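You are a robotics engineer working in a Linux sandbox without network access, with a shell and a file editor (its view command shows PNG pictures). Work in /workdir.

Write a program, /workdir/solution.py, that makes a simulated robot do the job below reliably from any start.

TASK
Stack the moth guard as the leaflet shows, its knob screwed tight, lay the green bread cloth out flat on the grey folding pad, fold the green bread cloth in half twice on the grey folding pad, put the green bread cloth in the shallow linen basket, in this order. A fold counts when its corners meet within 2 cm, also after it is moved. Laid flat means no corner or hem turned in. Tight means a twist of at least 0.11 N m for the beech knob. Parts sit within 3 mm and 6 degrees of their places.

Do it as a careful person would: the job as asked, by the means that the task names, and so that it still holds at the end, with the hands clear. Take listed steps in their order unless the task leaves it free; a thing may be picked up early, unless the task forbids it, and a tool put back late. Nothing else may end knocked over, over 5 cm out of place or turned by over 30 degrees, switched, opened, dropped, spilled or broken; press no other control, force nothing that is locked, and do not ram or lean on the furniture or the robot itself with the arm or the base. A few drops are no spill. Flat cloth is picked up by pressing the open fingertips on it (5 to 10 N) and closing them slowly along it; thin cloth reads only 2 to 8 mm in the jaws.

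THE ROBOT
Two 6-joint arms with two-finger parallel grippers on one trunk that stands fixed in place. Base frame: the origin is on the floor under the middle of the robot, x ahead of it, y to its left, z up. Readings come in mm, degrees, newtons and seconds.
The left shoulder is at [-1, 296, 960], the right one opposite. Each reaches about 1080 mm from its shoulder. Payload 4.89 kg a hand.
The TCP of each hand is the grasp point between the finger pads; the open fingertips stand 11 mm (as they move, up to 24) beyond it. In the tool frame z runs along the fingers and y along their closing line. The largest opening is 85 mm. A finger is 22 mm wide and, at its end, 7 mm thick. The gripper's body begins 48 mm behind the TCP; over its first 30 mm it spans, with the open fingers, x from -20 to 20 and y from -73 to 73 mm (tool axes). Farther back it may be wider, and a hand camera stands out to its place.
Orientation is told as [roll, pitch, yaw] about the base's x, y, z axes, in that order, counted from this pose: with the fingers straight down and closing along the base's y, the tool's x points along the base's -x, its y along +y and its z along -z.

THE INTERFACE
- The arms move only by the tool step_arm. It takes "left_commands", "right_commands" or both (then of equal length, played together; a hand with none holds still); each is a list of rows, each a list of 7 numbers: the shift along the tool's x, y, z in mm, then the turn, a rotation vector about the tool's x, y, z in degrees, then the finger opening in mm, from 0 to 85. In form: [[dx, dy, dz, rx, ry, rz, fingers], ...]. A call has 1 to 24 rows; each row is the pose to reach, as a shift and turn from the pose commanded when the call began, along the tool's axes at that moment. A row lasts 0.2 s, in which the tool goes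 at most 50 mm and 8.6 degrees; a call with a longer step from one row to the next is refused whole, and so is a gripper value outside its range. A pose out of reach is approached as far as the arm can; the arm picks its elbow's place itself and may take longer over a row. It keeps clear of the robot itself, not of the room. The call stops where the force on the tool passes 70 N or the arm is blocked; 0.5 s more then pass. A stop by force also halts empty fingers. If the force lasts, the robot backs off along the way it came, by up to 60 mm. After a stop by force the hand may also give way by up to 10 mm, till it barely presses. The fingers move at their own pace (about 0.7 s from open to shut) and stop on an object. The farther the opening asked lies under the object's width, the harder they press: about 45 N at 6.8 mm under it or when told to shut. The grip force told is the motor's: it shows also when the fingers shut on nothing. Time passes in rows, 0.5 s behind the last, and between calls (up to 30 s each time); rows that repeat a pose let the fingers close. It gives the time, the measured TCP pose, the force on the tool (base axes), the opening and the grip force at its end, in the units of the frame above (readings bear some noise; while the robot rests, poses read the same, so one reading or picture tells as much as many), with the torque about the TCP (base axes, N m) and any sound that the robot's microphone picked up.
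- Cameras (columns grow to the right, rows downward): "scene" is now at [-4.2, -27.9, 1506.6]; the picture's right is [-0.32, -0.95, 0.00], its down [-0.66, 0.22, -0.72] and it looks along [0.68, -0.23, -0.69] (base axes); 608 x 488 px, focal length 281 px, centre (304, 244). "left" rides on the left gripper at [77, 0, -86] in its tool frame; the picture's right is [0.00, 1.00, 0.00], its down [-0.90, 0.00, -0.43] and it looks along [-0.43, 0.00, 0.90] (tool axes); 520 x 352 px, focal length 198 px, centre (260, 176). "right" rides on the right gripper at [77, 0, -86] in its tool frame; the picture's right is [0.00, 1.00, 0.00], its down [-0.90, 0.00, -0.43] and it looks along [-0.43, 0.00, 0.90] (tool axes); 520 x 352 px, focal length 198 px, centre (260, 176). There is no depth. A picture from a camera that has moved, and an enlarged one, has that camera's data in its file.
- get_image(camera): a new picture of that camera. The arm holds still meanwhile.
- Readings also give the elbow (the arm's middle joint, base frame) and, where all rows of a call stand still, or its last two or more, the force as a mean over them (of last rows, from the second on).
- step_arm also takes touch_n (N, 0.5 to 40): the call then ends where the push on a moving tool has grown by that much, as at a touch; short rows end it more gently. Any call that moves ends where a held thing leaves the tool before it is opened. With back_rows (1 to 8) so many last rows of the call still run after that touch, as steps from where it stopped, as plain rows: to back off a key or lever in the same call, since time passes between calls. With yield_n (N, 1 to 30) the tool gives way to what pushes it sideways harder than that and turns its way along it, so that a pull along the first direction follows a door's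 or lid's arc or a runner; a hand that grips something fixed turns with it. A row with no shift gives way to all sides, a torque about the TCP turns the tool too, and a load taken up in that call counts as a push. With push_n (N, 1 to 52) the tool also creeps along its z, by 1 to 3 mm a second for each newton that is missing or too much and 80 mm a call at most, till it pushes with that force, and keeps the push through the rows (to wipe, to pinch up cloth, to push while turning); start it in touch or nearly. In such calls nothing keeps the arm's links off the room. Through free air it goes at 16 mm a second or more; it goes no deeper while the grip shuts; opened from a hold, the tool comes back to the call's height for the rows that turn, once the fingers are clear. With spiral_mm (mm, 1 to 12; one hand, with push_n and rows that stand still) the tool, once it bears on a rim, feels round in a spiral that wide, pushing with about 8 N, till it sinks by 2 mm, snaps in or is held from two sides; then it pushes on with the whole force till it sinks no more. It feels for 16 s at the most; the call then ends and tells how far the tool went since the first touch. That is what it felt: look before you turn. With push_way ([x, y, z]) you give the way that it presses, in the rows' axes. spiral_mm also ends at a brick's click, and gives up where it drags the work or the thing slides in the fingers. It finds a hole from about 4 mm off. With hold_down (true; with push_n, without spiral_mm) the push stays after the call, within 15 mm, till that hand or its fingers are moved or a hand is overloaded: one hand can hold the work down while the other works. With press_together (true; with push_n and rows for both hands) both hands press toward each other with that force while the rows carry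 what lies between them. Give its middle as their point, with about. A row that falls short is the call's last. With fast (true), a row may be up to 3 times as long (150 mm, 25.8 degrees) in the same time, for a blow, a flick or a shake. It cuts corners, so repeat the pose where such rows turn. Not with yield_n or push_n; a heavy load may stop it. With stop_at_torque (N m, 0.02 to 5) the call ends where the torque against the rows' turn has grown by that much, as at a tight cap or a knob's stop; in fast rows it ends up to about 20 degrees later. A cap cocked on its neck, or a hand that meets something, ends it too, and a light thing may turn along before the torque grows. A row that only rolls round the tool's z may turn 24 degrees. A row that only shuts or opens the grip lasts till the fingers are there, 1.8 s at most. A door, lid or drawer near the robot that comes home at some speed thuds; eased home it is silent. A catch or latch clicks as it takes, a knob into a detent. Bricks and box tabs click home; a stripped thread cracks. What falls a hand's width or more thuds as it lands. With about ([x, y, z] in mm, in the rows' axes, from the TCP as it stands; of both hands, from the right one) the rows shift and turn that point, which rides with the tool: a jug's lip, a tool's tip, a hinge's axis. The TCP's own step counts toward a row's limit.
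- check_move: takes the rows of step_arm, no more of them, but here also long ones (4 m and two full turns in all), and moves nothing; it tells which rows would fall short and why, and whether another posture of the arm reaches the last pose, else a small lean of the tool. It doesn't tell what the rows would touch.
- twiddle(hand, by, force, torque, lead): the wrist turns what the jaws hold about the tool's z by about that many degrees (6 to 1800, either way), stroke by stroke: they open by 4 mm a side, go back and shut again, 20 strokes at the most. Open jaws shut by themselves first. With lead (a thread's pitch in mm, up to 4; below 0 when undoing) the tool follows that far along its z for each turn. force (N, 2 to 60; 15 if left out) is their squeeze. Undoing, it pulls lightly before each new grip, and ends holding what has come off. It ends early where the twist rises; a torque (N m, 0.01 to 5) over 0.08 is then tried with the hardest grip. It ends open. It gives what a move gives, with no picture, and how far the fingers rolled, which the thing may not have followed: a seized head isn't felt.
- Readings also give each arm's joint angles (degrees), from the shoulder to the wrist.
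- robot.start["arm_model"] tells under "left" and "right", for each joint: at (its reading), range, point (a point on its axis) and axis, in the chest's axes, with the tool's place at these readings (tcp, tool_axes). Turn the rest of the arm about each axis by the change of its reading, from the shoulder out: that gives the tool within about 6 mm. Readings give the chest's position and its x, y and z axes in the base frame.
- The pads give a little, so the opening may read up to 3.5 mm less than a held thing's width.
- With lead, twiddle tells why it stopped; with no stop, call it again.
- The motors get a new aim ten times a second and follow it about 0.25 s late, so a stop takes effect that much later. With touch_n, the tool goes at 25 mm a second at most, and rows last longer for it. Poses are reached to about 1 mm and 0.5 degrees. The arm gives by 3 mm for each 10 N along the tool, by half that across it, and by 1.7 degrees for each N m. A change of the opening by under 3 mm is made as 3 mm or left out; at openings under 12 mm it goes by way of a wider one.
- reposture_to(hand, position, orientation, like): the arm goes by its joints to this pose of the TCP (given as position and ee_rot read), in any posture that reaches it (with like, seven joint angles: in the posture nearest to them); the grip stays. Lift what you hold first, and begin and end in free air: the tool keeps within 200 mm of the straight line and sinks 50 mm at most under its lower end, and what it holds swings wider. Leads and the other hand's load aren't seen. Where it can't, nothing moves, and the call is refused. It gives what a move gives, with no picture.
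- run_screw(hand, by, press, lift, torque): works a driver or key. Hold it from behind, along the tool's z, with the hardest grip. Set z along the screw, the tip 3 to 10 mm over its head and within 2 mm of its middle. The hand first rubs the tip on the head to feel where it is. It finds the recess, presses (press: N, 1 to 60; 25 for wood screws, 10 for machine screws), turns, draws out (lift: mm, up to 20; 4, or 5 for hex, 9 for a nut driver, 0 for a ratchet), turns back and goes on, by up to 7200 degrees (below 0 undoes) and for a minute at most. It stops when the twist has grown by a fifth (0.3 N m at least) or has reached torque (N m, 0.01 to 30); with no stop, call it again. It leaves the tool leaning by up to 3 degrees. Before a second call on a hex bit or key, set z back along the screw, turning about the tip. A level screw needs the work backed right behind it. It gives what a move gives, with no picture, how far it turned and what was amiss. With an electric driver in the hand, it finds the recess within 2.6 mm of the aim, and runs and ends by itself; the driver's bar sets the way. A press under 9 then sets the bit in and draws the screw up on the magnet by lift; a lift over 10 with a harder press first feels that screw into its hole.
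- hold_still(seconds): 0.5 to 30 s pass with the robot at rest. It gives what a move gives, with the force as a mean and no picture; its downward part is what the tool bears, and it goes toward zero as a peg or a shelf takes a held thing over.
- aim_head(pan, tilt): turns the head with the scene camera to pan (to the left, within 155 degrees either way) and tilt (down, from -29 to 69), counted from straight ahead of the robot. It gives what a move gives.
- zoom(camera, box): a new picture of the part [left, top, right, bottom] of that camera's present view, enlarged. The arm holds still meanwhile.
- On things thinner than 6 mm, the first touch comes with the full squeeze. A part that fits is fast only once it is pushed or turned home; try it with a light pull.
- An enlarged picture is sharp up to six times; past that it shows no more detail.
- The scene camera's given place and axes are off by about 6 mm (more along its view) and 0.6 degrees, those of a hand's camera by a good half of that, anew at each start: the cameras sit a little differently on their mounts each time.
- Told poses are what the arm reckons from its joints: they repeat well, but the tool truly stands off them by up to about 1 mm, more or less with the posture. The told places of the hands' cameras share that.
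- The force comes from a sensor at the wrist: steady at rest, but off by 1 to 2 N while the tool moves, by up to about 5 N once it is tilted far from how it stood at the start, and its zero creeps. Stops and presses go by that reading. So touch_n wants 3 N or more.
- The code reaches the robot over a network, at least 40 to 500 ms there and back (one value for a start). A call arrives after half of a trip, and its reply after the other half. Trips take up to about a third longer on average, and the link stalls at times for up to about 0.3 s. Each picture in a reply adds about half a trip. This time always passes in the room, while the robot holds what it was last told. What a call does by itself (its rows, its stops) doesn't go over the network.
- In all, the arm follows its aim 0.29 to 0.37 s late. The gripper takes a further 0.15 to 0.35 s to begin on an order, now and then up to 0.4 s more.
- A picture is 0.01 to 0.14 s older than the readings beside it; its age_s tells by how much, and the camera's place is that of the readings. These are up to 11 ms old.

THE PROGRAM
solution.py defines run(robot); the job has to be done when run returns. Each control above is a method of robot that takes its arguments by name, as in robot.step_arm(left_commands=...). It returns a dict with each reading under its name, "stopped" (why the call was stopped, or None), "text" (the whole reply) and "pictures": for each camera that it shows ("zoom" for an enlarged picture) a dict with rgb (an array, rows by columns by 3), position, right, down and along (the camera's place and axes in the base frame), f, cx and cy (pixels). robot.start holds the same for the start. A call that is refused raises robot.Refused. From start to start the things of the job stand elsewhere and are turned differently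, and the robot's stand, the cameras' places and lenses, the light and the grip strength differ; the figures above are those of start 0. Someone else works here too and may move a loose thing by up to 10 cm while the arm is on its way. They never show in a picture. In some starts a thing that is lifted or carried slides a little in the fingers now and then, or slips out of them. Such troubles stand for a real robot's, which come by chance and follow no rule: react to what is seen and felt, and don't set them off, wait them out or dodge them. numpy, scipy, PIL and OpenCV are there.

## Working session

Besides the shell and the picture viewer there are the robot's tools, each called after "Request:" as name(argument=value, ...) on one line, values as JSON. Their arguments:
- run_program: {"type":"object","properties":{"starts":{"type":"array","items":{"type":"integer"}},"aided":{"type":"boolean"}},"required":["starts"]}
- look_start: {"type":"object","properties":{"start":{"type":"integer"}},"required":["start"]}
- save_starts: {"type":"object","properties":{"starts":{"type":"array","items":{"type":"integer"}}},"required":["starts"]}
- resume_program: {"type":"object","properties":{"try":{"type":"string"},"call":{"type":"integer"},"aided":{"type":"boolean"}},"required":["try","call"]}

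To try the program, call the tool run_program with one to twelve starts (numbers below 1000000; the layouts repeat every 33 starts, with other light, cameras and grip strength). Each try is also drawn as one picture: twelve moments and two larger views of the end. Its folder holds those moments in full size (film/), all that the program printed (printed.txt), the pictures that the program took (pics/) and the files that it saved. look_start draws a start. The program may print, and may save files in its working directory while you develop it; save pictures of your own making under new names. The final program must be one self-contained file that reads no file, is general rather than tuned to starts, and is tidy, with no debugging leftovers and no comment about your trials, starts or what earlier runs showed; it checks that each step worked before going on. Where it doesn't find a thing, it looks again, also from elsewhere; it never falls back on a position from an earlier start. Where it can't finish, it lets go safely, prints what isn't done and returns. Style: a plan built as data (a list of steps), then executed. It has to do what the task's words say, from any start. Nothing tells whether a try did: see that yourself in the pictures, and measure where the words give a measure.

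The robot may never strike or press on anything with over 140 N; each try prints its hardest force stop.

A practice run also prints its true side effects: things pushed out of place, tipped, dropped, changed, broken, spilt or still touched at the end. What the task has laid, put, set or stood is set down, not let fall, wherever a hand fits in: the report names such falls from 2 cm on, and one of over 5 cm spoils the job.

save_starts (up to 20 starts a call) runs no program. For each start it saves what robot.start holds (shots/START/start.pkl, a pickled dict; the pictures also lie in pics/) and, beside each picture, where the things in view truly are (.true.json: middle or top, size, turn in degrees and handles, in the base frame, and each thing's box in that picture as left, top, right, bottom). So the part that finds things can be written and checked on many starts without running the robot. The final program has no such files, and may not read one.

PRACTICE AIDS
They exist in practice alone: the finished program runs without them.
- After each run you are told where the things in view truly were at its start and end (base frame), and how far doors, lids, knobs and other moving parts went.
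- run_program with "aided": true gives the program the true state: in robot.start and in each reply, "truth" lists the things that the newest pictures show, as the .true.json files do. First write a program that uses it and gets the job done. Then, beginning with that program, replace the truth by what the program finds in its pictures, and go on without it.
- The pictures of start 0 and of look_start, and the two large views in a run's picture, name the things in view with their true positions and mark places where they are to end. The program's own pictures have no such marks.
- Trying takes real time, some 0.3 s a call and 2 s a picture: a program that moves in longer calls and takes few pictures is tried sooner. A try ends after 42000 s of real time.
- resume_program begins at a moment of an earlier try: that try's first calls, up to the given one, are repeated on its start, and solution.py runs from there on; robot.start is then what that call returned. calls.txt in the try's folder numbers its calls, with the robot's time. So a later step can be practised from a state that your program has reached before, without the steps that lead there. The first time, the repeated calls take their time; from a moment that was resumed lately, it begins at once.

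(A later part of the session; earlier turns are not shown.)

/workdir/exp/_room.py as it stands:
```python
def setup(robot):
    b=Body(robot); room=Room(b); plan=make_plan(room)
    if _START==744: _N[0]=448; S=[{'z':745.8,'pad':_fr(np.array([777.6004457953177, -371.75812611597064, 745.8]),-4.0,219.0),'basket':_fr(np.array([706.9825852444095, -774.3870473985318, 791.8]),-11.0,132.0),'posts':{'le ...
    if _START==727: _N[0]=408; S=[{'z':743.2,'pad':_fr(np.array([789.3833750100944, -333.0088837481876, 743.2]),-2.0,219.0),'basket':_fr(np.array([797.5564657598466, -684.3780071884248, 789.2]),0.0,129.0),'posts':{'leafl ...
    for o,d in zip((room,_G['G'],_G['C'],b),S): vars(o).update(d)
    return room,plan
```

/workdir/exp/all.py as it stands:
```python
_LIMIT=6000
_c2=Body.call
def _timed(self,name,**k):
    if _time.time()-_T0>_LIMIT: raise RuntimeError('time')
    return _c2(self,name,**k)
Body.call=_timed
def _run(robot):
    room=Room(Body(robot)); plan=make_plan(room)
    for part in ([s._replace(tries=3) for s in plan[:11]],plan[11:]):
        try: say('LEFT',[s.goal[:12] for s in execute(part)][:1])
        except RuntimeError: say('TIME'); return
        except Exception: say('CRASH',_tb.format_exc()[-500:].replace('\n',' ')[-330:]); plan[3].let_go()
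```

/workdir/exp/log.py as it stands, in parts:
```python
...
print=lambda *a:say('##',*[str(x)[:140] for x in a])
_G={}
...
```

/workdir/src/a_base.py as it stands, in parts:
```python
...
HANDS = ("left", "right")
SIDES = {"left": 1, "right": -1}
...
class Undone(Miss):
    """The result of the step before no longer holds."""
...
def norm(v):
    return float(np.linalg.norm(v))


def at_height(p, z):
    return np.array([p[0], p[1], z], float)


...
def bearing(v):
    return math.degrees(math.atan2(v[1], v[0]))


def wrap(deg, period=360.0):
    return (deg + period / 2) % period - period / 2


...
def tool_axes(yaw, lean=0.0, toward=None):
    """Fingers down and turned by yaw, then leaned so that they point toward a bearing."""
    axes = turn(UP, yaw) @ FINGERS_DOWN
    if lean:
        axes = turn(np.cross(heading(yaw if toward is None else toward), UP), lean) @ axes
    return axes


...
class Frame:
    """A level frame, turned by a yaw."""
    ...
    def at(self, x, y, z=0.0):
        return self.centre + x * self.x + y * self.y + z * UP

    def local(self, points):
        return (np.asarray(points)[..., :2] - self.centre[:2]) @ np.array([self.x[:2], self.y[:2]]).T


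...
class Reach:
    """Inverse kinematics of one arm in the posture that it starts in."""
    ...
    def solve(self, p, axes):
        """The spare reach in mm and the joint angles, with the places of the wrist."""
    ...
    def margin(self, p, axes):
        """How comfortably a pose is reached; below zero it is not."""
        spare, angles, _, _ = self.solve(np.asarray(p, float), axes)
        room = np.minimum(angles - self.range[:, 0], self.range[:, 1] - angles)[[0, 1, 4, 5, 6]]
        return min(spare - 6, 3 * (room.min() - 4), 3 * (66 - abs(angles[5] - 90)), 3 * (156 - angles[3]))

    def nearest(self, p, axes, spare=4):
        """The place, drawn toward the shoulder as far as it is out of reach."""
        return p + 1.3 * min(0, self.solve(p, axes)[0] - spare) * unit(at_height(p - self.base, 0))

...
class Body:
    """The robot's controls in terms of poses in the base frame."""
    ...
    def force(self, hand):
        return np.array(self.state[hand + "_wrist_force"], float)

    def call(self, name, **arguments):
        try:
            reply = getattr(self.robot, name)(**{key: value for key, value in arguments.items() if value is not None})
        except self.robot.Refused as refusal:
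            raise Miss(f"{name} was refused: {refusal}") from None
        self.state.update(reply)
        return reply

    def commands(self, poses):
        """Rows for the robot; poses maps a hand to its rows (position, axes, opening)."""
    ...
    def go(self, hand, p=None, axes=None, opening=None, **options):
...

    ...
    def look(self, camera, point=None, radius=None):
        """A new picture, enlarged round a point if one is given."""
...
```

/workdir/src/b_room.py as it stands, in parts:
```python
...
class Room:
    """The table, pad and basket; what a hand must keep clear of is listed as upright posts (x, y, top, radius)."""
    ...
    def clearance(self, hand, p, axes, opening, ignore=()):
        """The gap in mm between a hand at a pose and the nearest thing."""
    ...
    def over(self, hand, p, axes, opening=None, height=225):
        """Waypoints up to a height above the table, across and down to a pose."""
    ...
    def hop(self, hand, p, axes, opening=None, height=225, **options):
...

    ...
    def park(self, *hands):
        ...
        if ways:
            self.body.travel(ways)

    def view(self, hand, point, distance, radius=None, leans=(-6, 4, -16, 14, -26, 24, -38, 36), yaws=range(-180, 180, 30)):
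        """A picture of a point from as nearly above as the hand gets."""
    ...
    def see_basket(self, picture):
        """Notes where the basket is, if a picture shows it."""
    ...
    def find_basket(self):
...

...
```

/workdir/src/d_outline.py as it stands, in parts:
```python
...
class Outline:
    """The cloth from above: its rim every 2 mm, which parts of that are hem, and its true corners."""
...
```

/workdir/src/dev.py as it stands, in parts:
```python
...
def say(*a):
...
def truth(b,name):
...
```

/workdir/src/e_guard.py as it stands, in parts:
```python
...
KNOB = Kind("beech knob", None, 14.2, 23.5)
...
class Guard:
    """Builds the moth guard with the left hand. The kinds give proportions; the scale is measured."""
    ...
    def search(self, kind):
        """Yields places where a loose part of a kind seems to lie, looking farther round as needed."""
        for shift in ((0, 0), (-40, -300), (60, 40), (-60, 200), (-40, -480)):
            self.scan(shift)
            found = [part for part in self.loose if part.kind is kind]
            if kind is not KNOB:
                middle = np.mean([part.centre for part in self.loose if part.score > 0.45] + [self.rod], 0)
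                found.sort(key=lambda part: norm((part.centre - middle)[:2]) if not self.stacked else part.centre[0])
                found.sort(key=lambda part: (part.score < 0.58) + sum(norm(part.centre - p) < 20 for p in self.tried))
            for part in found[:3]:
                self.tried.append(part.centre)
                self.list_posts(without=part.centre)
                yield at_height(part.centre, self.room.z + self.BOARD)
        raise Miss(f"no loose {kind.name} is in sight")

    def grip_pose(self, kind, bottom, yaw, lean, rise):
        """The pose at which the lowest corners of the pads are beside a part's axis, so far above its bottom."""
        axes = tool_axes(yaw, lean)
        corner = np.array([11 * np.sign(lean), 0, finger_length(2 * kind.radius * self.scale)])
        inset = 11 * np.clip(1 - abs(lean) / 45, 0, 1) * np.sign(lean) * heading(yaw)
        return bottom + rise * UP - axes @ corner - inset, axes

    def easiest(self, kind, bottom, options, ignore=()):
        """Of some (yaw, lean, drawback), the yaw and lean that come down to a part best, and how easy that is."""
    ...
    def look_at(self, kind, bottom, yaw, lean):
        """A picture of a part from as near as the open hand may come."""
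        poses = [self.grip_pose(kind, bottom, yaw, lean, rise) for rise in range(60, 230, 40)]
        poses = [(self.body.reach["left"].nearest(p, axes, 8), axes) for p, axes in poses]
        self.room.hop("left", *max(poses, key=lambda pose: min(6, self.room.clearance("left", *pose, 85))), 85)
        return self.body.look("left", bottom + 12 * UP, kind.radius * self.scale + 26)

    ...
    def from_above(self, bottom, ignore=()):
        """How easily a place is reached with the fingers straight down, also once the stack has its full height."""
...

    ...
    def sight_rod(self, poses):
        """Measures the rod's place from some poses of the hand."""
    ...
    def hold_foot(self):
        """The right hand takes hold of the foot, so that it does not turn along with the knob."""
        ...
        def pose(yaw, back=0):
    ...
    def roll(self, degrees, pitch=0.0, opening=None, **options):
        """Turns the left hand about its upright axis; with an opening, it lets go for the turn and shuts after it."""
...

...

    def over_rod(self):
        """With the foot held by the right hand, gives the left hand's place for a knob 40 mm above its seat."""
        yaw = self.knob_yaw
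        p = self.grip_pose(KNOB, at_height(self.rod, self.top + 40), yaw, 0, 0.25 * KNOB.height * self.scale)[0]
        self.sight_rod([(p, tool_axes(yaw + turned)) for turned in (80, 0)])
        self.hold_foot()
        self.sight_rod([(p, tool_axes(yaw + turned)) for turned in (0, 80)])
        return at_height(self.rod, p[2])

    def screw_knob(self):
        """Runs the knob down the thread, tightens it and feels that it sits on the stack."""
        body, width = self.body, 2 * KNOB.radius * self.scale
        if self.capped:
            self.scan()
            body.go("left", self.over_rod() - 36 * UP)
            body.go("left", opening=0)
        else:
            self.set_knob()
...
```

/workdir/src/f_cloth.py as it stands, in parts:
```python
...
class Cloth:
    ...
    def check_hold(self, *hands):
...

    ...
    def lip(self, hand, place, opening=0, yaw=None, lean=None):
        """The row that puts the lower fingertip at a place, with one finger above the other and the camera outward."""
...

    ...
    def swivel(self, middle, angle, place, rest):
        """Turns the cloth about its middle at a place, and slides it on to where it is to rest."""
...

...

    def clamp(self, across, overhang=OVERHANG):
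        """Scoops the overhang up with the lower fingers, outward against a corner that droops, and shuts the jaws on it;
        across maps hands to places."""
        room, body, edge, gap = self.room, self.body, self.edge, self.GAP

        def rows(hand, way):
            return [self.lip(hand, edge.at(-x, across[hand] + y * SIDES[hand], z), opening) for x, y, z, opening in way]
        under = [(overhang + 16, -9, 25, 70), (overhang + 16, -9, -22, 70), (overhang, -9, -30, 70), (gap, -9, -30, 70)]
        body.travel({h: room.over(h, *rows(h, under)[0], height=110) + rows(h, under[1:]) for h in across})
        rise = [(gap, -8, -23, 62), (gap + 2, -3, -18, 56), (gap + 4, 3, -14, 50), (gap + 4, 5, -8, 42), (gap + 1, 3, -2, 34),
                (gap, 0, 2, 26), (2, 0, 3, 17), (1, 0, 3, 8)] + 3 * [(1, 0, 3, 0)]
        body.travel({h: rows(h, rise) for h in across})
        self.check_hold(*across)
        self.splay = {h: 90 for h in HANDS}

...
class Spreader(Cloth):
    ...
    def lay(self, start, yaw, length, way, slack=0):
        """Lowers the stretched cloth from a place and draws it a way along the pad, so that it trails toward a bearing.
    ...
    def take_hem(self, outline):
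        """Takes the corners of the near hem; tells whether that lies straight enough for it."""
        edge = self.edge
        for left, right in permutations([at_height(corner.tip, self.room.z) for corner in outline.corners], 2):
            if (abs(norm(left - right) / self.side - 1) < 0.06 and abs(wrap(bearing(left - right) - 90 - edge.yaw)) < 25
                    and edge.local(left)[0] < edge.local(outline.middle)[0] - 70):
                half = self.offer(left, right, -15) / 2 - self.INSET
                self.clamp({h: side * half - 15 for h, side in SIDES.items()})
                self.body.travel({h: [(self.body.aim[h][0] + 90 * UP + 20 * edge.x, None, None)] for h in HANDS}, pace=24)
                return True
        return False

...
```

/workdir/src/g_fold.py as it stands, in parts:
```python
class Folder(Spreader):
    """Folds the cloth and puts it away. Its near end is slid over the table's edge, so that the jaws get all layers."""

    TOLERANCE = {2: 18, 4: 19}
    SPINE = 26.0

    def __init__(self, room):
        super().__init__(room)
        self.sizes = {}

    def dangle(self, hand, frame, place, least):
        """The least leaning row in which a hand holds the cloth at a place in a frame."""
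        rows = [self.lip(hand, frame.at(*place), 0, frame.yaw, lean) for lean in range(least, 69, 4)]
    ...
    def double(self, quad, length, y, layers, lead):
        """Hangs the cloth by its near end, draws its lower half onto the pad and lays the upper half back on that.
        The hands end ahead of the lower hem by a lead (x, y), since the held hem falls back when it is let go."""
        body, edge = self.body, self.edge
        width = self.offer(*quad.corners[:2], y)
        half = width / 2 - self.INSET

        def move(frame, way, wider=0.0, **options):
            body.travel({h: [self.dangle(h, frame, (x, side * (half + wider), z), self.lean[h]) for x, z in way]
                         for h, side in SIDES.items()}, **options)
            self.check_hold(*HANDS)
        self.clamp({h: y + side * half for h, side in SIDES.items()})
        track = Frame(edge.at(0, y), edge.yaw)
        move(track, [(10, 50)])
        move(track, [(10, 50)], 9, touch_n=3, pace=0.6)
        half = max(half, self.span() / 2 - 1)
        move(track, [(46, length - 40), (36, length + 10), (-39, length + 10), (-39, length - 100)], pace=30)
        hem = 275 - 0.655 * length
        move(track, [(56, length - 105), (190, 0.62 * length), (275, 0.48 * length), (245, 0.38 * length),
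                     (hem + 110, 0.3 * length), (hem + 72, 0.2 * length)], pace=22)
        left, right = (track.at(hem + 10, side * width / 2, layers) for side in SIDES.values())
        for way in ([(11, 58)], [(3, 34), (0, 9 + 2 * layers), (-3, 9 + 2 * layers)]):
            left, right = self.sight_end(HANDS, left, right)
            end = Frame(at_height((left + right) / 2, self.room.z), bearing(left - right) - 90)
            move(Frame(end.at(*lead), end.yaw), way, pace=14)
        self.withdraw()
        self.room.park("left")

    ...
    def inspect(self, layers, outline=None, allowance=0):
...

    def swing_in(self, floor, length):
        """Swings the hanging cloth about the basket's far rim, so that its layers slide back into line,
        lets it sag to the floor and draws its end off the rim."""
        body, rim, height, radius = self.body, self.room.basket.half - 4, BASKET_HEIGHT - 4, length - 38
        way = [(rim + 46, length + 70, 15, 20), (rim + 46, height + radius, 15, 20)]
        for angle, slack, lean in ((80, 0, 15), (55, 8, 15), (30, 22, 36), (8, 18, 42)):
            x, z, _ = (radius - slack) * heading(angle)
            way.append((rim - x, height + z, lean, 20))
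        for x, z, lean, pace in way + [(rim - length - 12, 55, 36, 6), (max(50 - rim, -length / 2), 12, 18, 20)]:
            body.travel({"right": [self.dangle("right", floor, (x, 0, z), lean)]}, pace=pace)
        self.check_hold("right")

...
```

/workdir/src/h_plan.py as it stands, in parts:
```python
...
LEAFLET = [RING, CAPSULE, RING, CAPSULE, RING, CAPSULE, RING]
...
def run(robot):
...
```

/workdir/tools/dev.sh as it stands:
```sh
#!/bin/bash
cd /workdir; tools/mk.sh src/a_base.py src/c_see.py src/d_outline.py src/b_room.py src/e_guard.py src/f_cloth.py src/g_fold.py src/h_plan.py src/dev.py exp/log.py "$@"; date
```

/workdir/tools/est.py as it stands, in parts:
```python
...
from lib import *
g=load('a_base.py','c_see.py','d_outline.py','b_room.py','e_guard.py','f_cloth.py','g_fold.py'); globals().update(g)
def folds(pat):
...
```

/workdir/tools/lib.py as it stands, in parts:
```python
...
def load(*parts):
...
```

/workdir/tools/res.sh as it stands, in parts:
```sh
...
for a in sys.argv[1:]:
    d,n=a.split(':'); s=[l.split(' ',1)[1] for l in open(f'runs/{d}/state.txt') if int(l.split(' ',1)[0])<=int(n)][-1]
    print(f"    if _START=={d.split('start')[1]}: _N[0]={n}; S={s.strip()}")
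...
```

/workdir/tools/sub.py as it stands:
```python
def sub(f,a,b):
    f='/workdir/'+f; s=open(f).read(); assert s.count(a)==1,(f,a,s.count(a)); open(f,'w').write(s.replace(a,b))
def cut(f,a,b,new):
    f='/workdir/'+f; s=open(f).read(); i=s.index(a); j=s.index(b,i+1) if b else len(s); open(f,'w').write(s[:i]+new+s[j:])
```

```bash
cd /workdir && cp src/g_fold.py exp/old_g_fold.py && python3 - <<'E'
import sys; sys.path.insert(0,'tools')
from sub import *
cut('src/g_fold.py','    def swing_in',None,'''    def lay_in(self, length):
        """Sets the hanging tip of the cloth into a far corner of the basket and lays the rest down toward the near one."""
        body, basket = self.body, self.room.basket
        floor, far = Frame(at_height(basket.centre, self.room.z + 5), basket.yaw - 45), 1.1 * basket.half
        curve = [(0, 1.22, 10), (0, 1, 10), (0.17, 0.85, 14), (0.36, 0.72, 18), (0.52, 0.52, 34), (0.66, 0.28, 42)]
        way = [((far - x * length, 0, z * length), lean) for x, z, lean in curve]
        body.travel({"right": [self.dangle("right", floor, *stop) for stop in way]}, pace=16)
        way = [((-0.56 * basket.half, 0, z), lean) for z, lean in ((45, 38), (12, 34))]
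        body.travel({"right": [self.dangle("right", floor, *stop) for stop in way]}, pace=8)
        self.check_hold("right")
        p, axes = body.aim["right"]
        body.travel({"right": [(p - back * axes[:, 2], None, 18) for back in (0, 0, 0, 70)]}, pace=12)

    def stow(self):
        """Carries the folded cloth by its four corners, so that they stay together, and lays it into the basket."""
        room, body, edge = self.room, self.body, self.edge
        room.find_basket()
        quad = self.inspect(4)
        if edge.local(quad.middle)[1] < -room.pad.half:
            raise Undone("the cloth has left the pad")
        outward = quad.corners[np.argmax(quad.hems + np.roll(quad.hems, 1))] - quad.middle
        self.swivel(quad.middle, 1.03 * wrap(edge.yaw + 180 - bearing(outward)),
                    *(edge.at(norm(outward) + x, 0) for x in (20, -self.BITE)))
        self.clamp({"right": 0}, (), self.BITE)
        length = 2 * norm(outward) - self.BITE
        way = [(edge, (10, 0, 60), 38), (edge, (85, 0, length - 20), 10), (edge, (105, 0, length + 70), 10),
               (room.basket, (-30, 0, length + 30), 10)]
        body.travel({"right": [self.dangle("right", *stop) for stop in way]}, pace=24)
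        self.check_hold("right")
        room.see_basket(body.look("right"))
        self.lay_in(length)
        picture = room.view("right", at_height(room.basket.centre, room.z), 400, 190)
        room.see_basket(picture)
        quad = self.inspect(4, Outline(picture, at_height(room.basket.centre, room.z + 9)))
        if np.abs(room.basket.local(quad.corners)).max() > room.basket.half:
            raise Undone("the cloth lies over the basket's rim")
        room.park(*HANDS)
''')
sub('src/g_fold.py','SPINE = 26.0','BITE = 30.0')
sub('src/g_fold.py','self.clamp({h: y + side * half for h, side in SIDES.items()})','self.clamp({h: y + side * half for h, side in SIDES.items()}, HANDS if layers == 1 else ["right"])')
sub('src/f_cloth.py','self.clamp({h: side * half - 15 for h, side in SIDES.items()})','self.clamp({h: side * half - 15 for h, side in SIDES.items()}, HANDS)')
cut('src/f_cloth.py','    def clamp','        self.check_hold(*across)','''    def clamp(self, across, wiping, overhang=OVERHANG):
        """Scoops the overhang up with the lower fingers and shuts the jaws on it; across maps hands to places.
        Wiping hands first run outward along the hem with their jaws ajar, which opens a corner that is bent."""
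        room, body, edge, gap = self.room, self.body, self.edge, self.GAP

        def row(hand, x, z, opening, inward=24):
            return self.lip(hand, edge.at(-x, across[hand] - SIDES[hand] * inward * (hand in wiping), z), opening)
        under = [(overhang + 16, -22, 70), (overhang, -30, 70), (gap, -30, 70)]
        body.travel({h: room.over(h, *row(h, overhang + 16, 25, 70), height=110) + [row(h, *stop) for stop in under]
                     for h in across})
        rise = [(gap, -23, 62), (gap + 2, -18, 56), (gap + 4, -14, 50), (gap + 4, -8, 42), (gap + 1, -2, 34), (gap, 2, 26), (2, 3, 17)]
        body.travel({h: [row(h, *stop) for stop in rise]
                     + [row(h, 1, 3, 9 * (h in wiping), inward) for inward in (24, 24, 24, 19, 14, 9, 4, 0)]
                     + 3 * [row(h, 1, 3, 0, 0)] for h in across})
''')
E
cat > exp/st4.py <<'E'
def _run(robot):
    room,plan=setup(robot); C=_G['C']; body=room.body; edge=C.edge
    for d in (150,135,125,115,105,95):
        r=body.call('check_move',**body.commands({h:[C.lip(h,edge.at(-4,72+s*d/2,z),70) for z in (200,-30)] for h,s in SIDES.items()}))
        say(d,[str(v)[:100] for k,v in r.items() if 'short' in k])
    tr=body.travel; lay=C.lay_in
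    def lay_in(L):
        F=Frame(room.basket.centre,room.basket.yaw-45)
        def travel(w,**k):
            for x in w['right'] if w['right'][0][2]==0 else [None]:
                r=tr({'right':[x]} if x else w,**k); c=np.array(truth(body,'green bread cloth')[0]['corners']); p,ax=body.aim['right']; p=p+24*ax[:,2]
                say(round(F.local(p)[0]),round(p[2]-room.z),round(math.degrees(math.acos(-ax[2,2]))),np.c_[F.local(c),c[:,2]-room.z].round(),body.force('right'))
            return r
        body.travel=travel; lay(L); body.travel=tr
    C.lay_in=lay_in
    C.stow()
    for a in (0,180):
        F=Frame(at_height(room.basket.centre,room.z+10),room.basket.yaw+45+a)
    body.look('scene',F.centre,170)
E
tools/res.sh exp/st4.py 042_start744:448 042_start727:408
```

```text
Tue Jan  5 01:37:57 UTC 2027
```

Request:
resume_program(try="042_start744", call=448, aided=true)

```text
start 744: the program ran to its end; ended at 1063 s after 37 calls; force stops 0; side effects: none; picture: runs/047_start744/film.png
truly, at the start (base frame, mm): moth guard foot middle [754.0, -88.0, 826.0], turned -94.0 degrees; cedar ring middle [611.0, 102.0, 758.0], turned 114.0 degrees; lavender capsule middle [723.0, -2.0, 765.0], turned 99.0 degrees; cedar ring middle [607.0, -38.0, 759.0], turned 158.0 degrees; lavender capsule middle [897.0, -3.0, 765.0], turned -41.0 degrees; cedar ring middle [806.0, -14.0, 761.0], turned -26.0 degrees; lavender capsule middle [790.0, 64.0, 765.0], turned 83.0 degrees; cedar ring middle [594.0, -117.0, 758.0], turned -95.0 degrees; beech knob middle [878.0, -123.0, 766.0], turned 127.0 degrees; green bread cloth middle [791.0, -355.0, 772.0], its own corners [[891.0, -352.0, 754.0], [807.0, -436.0, 746.0], [703.0, -349.0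, 758.0], [829.0, -300.0, 776.0]], 19% lying open; grey folding pad top [779.0, -370.0, 746.0], turned -94.0 degrees; basket top [708.0, -775.0, 751.0], turned -100.0 degrees; shallow linen basket middle [708.0, -775.0, 768.0], turned -100.0 degrees
truly, at the end (base frame, mm): moth guard foot middle [752.0, -86.0, 826.0], turned -93.0 degrees; cedar ring middle [752.0, -85.0, 881.0], turned 57.0 degrees; lavender capsule middle [752.0, -86.0, 794.0], turned 96.0 degrees; cedar ring middle [752.0, -86.0, 846.0], turned 175.0 degrees; lavender capsule middle [752.0, -85.0, 863.0], turned -30.0 degrees; cedar ring middle [752.0, -86.0, 776.0], turned -43.0 degrees; lavender capsule middle [752.0, -85.0, 829.0], turned 65.0 degrees; cedar ring middle [751.0, -86.0, 811.0], turned -122.0 degrees; beech knob middle [752.0, -86.0, 899.0], turned -160.0 degrees; green bread cloth middle [710.0, -778.0, 755.0], its own corners [[639.0, -686.0, 753.0], [630.0, -690.0, 751.0], [632.0, -692.0, 758.0], [631.0, -693.0, 756.0]], 27% lying open; grey folding pad top [779.0, -370.0, 746.0], turned -94.0 degrees; basket top [708.0, -775.0, 751.0], turned -100.0 degrees
```

```bash
cd /workdir; r=$(ls -d runs/047*); grep -v "] \." $r/log.txt | cut -c1-170; rm -f view/a.png; python3 tools/mont.py 3 520 $(ls $r/p4*.png | tail -3)
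```

```text
[   5|449|995s] 150 []
[   5|450|995s] 135 []
[   5|451|995s] 125 []
[   5|452|995s] 115 []
[   6|453|995s] 105 []
[   6|454|995s] 95 []
[  15|460|1005s] FOLD 4 est 14 [186,186,183,188] sk3 bl8 rg5
[  15|460|1005s]    true 11 [[5,-3],[-4,2],[-0,-0],[-0,1]]
[  49|464|1018s] swivel 136
[ 128|470|1039s] 145 290 10 [[104,89,186],[98,-96,180],[109,-109,175],[205,19,92]] [0.7,0.3,-0.2]
[ 135|471|1041s] 145 239 10 [[101,83,132],[75,54,122],[115,-110,121],[215,20,45]] [0.2,0,0.4]
[ 143|472|1042s] 105 204 14 [[44,57,83],[93,-111,83],[216,10,33],[85,90,92]] [0.7,-0.2,-0.2]
[ 151|473|1044s] 61 173 18 [[38,80,47],[73,-109,52],[211,6,39],[77,96,64]] [1.1,-0.3,0.1]
[ 160|474|1046s] 24 127 34 [[5,97,27],[24,-109,8],[160,14,5],[9,113,18]] [1.8,-0.5,0.6]
[ 169|475|1048s] -9 70 42 [[-32,-38,11],[24,-112,21],[160,14,5],[15,125,5]] [2.3,-0.7,1]
[ 188|476|1050s] -74 50 38 [[-15,134,5],[-93,-9,72],[19,-120,13],[130,23,12]] [2.6,-0.8,0.7]
[ 202|477|1052s] -74 17 34 [[-15,134,5],[-91,-9,42],[20,-121,13],[132,23,8]] [2.3,-0.2,4.7]
[ 218|478|1056s] -113 75 34 [[-14,133,5],[-117,-13,5],[21,-122,12],[132,23,9]] [1.8,-0.5,0]
[ 222|480|1059s] FOLD 4 est 16 [178,187,184,176] sk5 bl6 rg5
[ 222|480|1059s]    true 11 [[6,5],[-3,0],[-1,-2],[-2,-3]]
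```

View /workdir/view/a.png

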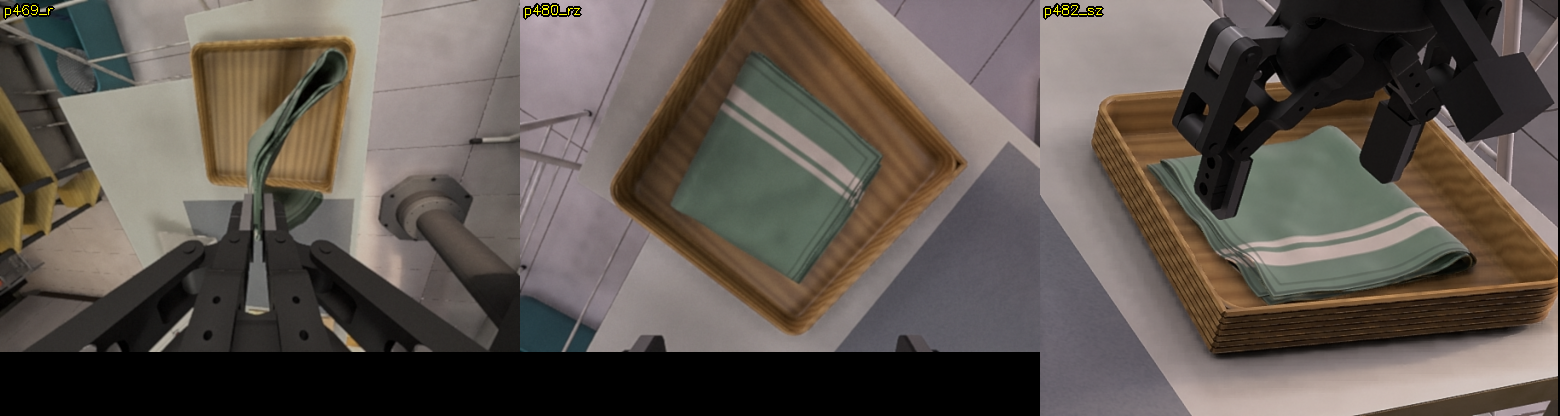

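```bash
cd /workdir; python3 - <<'E'
import sys; sys.path.insert(0,'tools')
from sub import *
sub('src/g_fold.py','((45, 38), (12, 34))','((45, 38), (15, 31))')
E
ls shots | wc -l; ls shots/3; cat > tools/rodreach.py <<'E'
import sys,pickle,glob; sys.path.insert(0,'tools')
from lib import *
globals().update(load('a_base.py'))
out=[]
for s in range(33):
    st=pickle.load(open(f'shots/{s}/start.pkl','rb')); T=sum((json.load(open(f)) if isinstance(json.load(open(f)),list) else json.load(open(f))['things'] for f in glob.glob(f'shots/{s}/pics/*.true.json')),[])
    f=[t for t in T if t['name']=='moth guard foot']; k=[t for t in T if 'knob' in t['name']]
    if not f: out.append(f'{s}:?'); continue
    R=Reach(st['arm_model']['left'],np.array(st['chest position'])); c=f[0]['centre']; tip=f[0]['foot_top_z'][1]
    ax=tool_axes(bearing(np.array(c)-R.base)+75)
    out.append(f"{s}:"+'/'.join(f"{R.solve(at_height(c,tip+z),ax)[0]:.0f}" for z in (22,56)))
print(' '.join(out))
E
python3 tools/rodreach.py
```

```text
42
pics
start.pkl
0:20/11 1:60/50 2:17/8 3:111/101 4:18/8 5:127/115 6:58/49 7:64/55 8:112/101 9:-1/-10 10:2/-8 11:34/25 12:91/82 13:30/20 14:50/41 15:85/75 16:76/66 17:19/10 18:41/31 19:30/21 20:39/30 21:28/19 22:29/19 23:31/21 24:119/108 25:61/52 26:53/43 27:69/59 28:76/65 29:77/67 30:57/46 31:74/64 32:71/61
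```

```bash
cd /workdir && python3 - <<'E'
import sys; sys.path.insert(0,'tools')
from sub import *
cut('src/e_guard.py','        poses = [self.grip_pose(kind, bottom, yaw, lean, rise) for rise in range(60, 230, 40)]','        return self.body.look("left", bottom + 12','''        room, reach = self.room, self.body.reach["left"]
        poses = [self.grip_pose(kind, bottom, yaw + turned, lean, rise)
                 for turned in (0, 20, -20, 45, -45) for rise in range(60, 230, 40)]
        poses = [(reach.nearest(p, axes, 8), axes) for p, axes in poses]
        room.hop("left", *max(poses, key=lambda pose: min(6, room.clearance("left", *pose, 85), 6 + 5 * reach.margin(*pose))), 85)
''')
cut('src/e_guard.py','    def over_rod','    def screw_knob','''    def over_rod(self):
        """Gives the left hand's place for a knob 40 mm above its seat, once the right hand holds the foot
        and has slid it within the left one's reach."""
        body, yaw = self.body, self.knob_yaw
        p, axes = self.grip_pose(KNOB, at_height(self.rod, self.top + 40), yaw, 0, 0.25 * KNOB.height * self.scale)
        self.sight_rod([(p, tool_axes(yaw + turned)) for turned in (80, 0)])
        self.hold_foot()
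        nearer = body.reach["left"].nearest(p, axes) - p
        if norm(nearer) > 1:
            body.go("right", body.aim["right"][0] + nearer, pace=3)
            self.rod = self.rod + nearer
        self.sight_rod([(p + nearer, tool_axes(yaw + turned)) for turned in (0, 80)])
        return at_height(self.rod, p[2])

''')
E
cat tools/why.py; cat tools/lib.py | head -30; grep -v "] \.[a-z]" runs/042_start741/log.txt | head -12 | cut -c1-200
```

```text
import sys,json
# why.py run:n[-m]:hand
for a in sys.argv[1:]:
    r,w,hs=a.split(':'); lo,hi=int(w.split('-')[0]),int(w.split('-')[-1])
    for l in open('runs/'+r.replace('_','_start')+'/calls.jsonl'):
        c=json.loads(l)
        if lo<=c['n']<=hi and c['name'] not in('zoom','get_image'):
            I=lambda v:str([round(x) for x in v]).replace(' ','')
            print(r[4:],c['n'],*[f"{h[0]} {I(c[h+'_position'])} r{I(c[h+'_ee_rot'])} w{c[h+'_grip_width']:.0f} F{I(c[h+'_wrist_force'])}"+(f" j{I(c[h+'_joint angles'])}" if c['n']==hi else '') for h in('left','right') if h[0] in hs],*[f'{k}: {v}'[:170] for k,v in c.items() if 'reach' in k or 'itself' in k or 'short' in k],(c['stopped'] or '')[:50])
import json,glob,os,sys,pickle
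import numpy as np, cv2
def load(*parts):
    g={}
    for p in parts: exec(compile(open('/workdir/src/'+p).read(),p,'exec'),g)
    return g
def pic(g,f):
    m=json.load(open(f[:-4]+'.json')); m['rgb']=cv2.imread(f)[...,::-1]
    p=g['Picture'](m); p.meta=m
    if m.get('offset') is not None:
        st=m['state']; h=m['hand']; ax=g['Rotation'].from_euler('xyz',st[h+'_ee_rot'],degrees=True).as_matrix()@g['FINGERS_DOWN']
        p.position=p.position+ax@m['offset']; p.hide_hand(np.array(st[h+'_position']),ax,st[h+'_grip_width'])
    return p
def tile(ims,cols,out='/workdir/view/a.png',scale=1):
    ims=[i if i.ndim==3 else np.dstack([i]*3) for i in ims]
    h=max(i.shape[0] for i in ims); w=max(i.shape[1] for i in ims)
    ims=[np.pad(i,((0,h-i.shape[0]),(0,w-i.shape[1]),(0,0))) for i in ims]
    while len(ims)%cols: ims.append(ims[0]*0)
    im=np.vstack([np.hstack(ims[i:i+cols]) for i in range(0,len(ims),cols)]).astype(np.uint8)
    if scale!=1: im=cv2.resize(im,None,fx=scale,fy=scale,interpolation=cv2.INTER_AREA)
    cv2.imwrite(out,im[...,::-1])
def label(im,t,y=14):
    cv2.putText(im,t,(3,y),0,0.45,(0,0,0),3); cv2.putText(im,t,(3,y),0,0.45,(255,255,0),1); return im
def things(s):
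    T={}
    for c in ['scene','left','right']:
        for x in json.load(open(f'/workdir/shots/{s%33}/pics/000_{c}.true.json'))['things']:
            T[(x['name'],tuple(x.get('centre',x.get('top'))))]=x
    o={}
    for k,x in T.items(): o.setdefault(k[0],[]).append(x)
[  52|22|36s] .PAD 2.00
[ 160|59|106s] SHORT left hand out of reach, approa row 10 (row 10: joint 6 at its end (1 is at the shoulder); short by 19.0 mm and 5.0 degrees)
[ 160|59|106s] ## Could not stand the knob clear of the growing stack: a hand did not reach its place.
[ 172|64|121s] SHORT left hand out of reach, approa row 10 (row 10: joint 6 at its end (1 is at the shoulder); short by 19.0 mm and 6.0 degrees)
[ 172|64|121s] ## Could not stand the knob clear of the growing stack: a hand did not reach its place.
[ 185|69|137s] SHORT left hand out of reach, approa row 10 (row 10: joint 6 at its end (1 is at the shoulder); short by 19.0 mm and 5.0 degrees)
[ 185|69|137s] ## Could not stand the knob clear of the growing stack: a hand did not reach its place.
[ 190|71|144s] LEFT ['stand the kn']
[ 218|86|177s] .SWEEP
[ 218|86|177s] open 0.21
[ 218|86|177s] hem False
[ 541|115|244s] ## Could not lay the cloth out flat: the lowest corner of the cloth eludes the jaws.
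```

```bash
cd /workdir && cat > tools/off.py <<'E'
import sys,pickle,types; sys.path.insert(0,'tools')
from lib import *
g=load('a_base.py','c_see.py','d_outline.py','b_room.py','e_guard.py','f_cloth.py','g_fold.py','h_plan.py'); globals().update(g)
def _fr(c,y,h):
    f=Frame(c,y); f.half=h; f.score=1; return f
def state(run,n):
    d='/workdir/runs/'+run.replace('_','_start'); s=int(run.split('_')[1])
    st=pickle.load(open(f'/workdir/shots/{s%33}/start.pkl','rb')); b=Body(types.SimpleNamespace(start=st)); room=Room(b); G=Guard(room,LEAFLET); C=Folder(room)
    S=eval([l.split(' ',1)[1] for l in open(d+'/state.txt') if int(l.split(' ',1)[0])<=n][-1])
    for o,x in zip((room,G,C,b),S): vars(o).update(x)
    for l in open(d+'/calls.jsonl'):
        r=json.loads(l)
        if r['n']<=n: b.state.update(r)
    b.aim={h:b.pose(h) for h in HANDS}
    return b,room,G,C
E
python3 - <<'E'
import sys; sys.path.insert(0,'/workdir/tools')
from off import *
b,room,G,C=state('042_741',58); print(G.rod,[(p.kind.name[-4:],p.centre.round()) for p in G.loose],room.pad.local([915,-26]))
bot=np.array([915,-26,room.z+9.]); R=b.reach['left']
for yaw,lean,_ in G.LEANING[::3]:
    poses=[G.grip_pose(KNOB,bot,yaw,lean,r) for r in np.linspace(2,196,5)]
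    print(yaw,[round(R.margin(*p)) for p in poses],[round(room.clearance('left',*p,46)) for p in poses])
print(G.from_above(bot,['parts']),G.easiest(KNOB,bot,[(y,l,0) for y in range(0,360,15) for l in range(-45,46,15)]))
E
```

```text
[753.69178695  -6.97351211   0.        ] [('ring', array([653., 164., 766.])), ('ring', array([658., -50., 766.])), ('ring', array([666.,  33., 766.])), ('sule', array([916., 132., 766.])), ('sule', array([885.,  40., 766.])), ('knob', array([ 893., -227.,  766.])), ('knob', array([914., -26., 766.])), ('knob', array([710., 309., 766.]))] [ 60.3364494  272.09008125]
50 [-120, -122, -128, -135, -145] [-3, 13, 31, 41, 61]
65 [-61, -63, -67, -74, -84] [-3, 16, 34, 44, 71]
80 [-4, -4, -8, -14, -22] [-1, 28, 43, 55, 79]
95 [41, 43, 42, 37, 30] [-1, 31, 54, 71, 88]
110 [72, 72, 72, 72, 68] [-1, 31, 67, 83, 100]
125 [68, 68, 68, 68, 68] [-1, 31, 67, 86, 102]
140 [24, 24, 24, 24, 24] [-1, 31, 66, 87, 105]
155 [-14, -14, -14, -14, -14] [-1, 19, 49, 83, 110]
170 [-4, -4, -4, -4, -4] [-34, 2, 41, 77, 115]
185 [35, 35, 35, 35, 35] [-14, 9, 45, 79, 120]
200 [50, 54, 55, 53, 47] [-1, 9, 40, 81, 114]
215 [16, 19, 19, 15, 9] [-26, -3, 42, 87, 108]
230 [-24, -23, -25, -29, -37] [-27, 18, 66, 87, 103]
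245 [-73, -74, -77, -83, -92] [-1, 31, 72, 84, 100]
-83.52805844583281 (180, -30, -3.239962444895702)
```

```bash
cd /workdir && python3 - <<'E'
import sys; sys.path.insert(0,'tools')
from sub import *
sub('src/e_guard.py','''                found.sort(key=lambda part: (part.score < 0.58) + sum(norm(part.centre - p) < 20 for p in self.tried))
''','''            found.sort(key=lambda part: (part.score < 0.58) + sum(norm(part.centre - p) < 20 for p in self.tried))
''')
sub('src/e_guard.py','''                else:
                    return bottom
''','''                else:
                    self.tried.pop()
                    return bottom
''')
sub('src/g_fold.py','room.z + 9)))','room.z + 9)), allowance=6)')
E
sed -i 's/_LIMIT=6000/_LIMIT=5400/' exp/all.py; tools/dev.sh exp/all.py; python3 -c "import ast;ast.parse(open('solution.py').read())"; python3 -m pyflakes solution.py 2>/dev/null | head
```

```text
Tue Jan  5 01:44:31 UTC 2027
```

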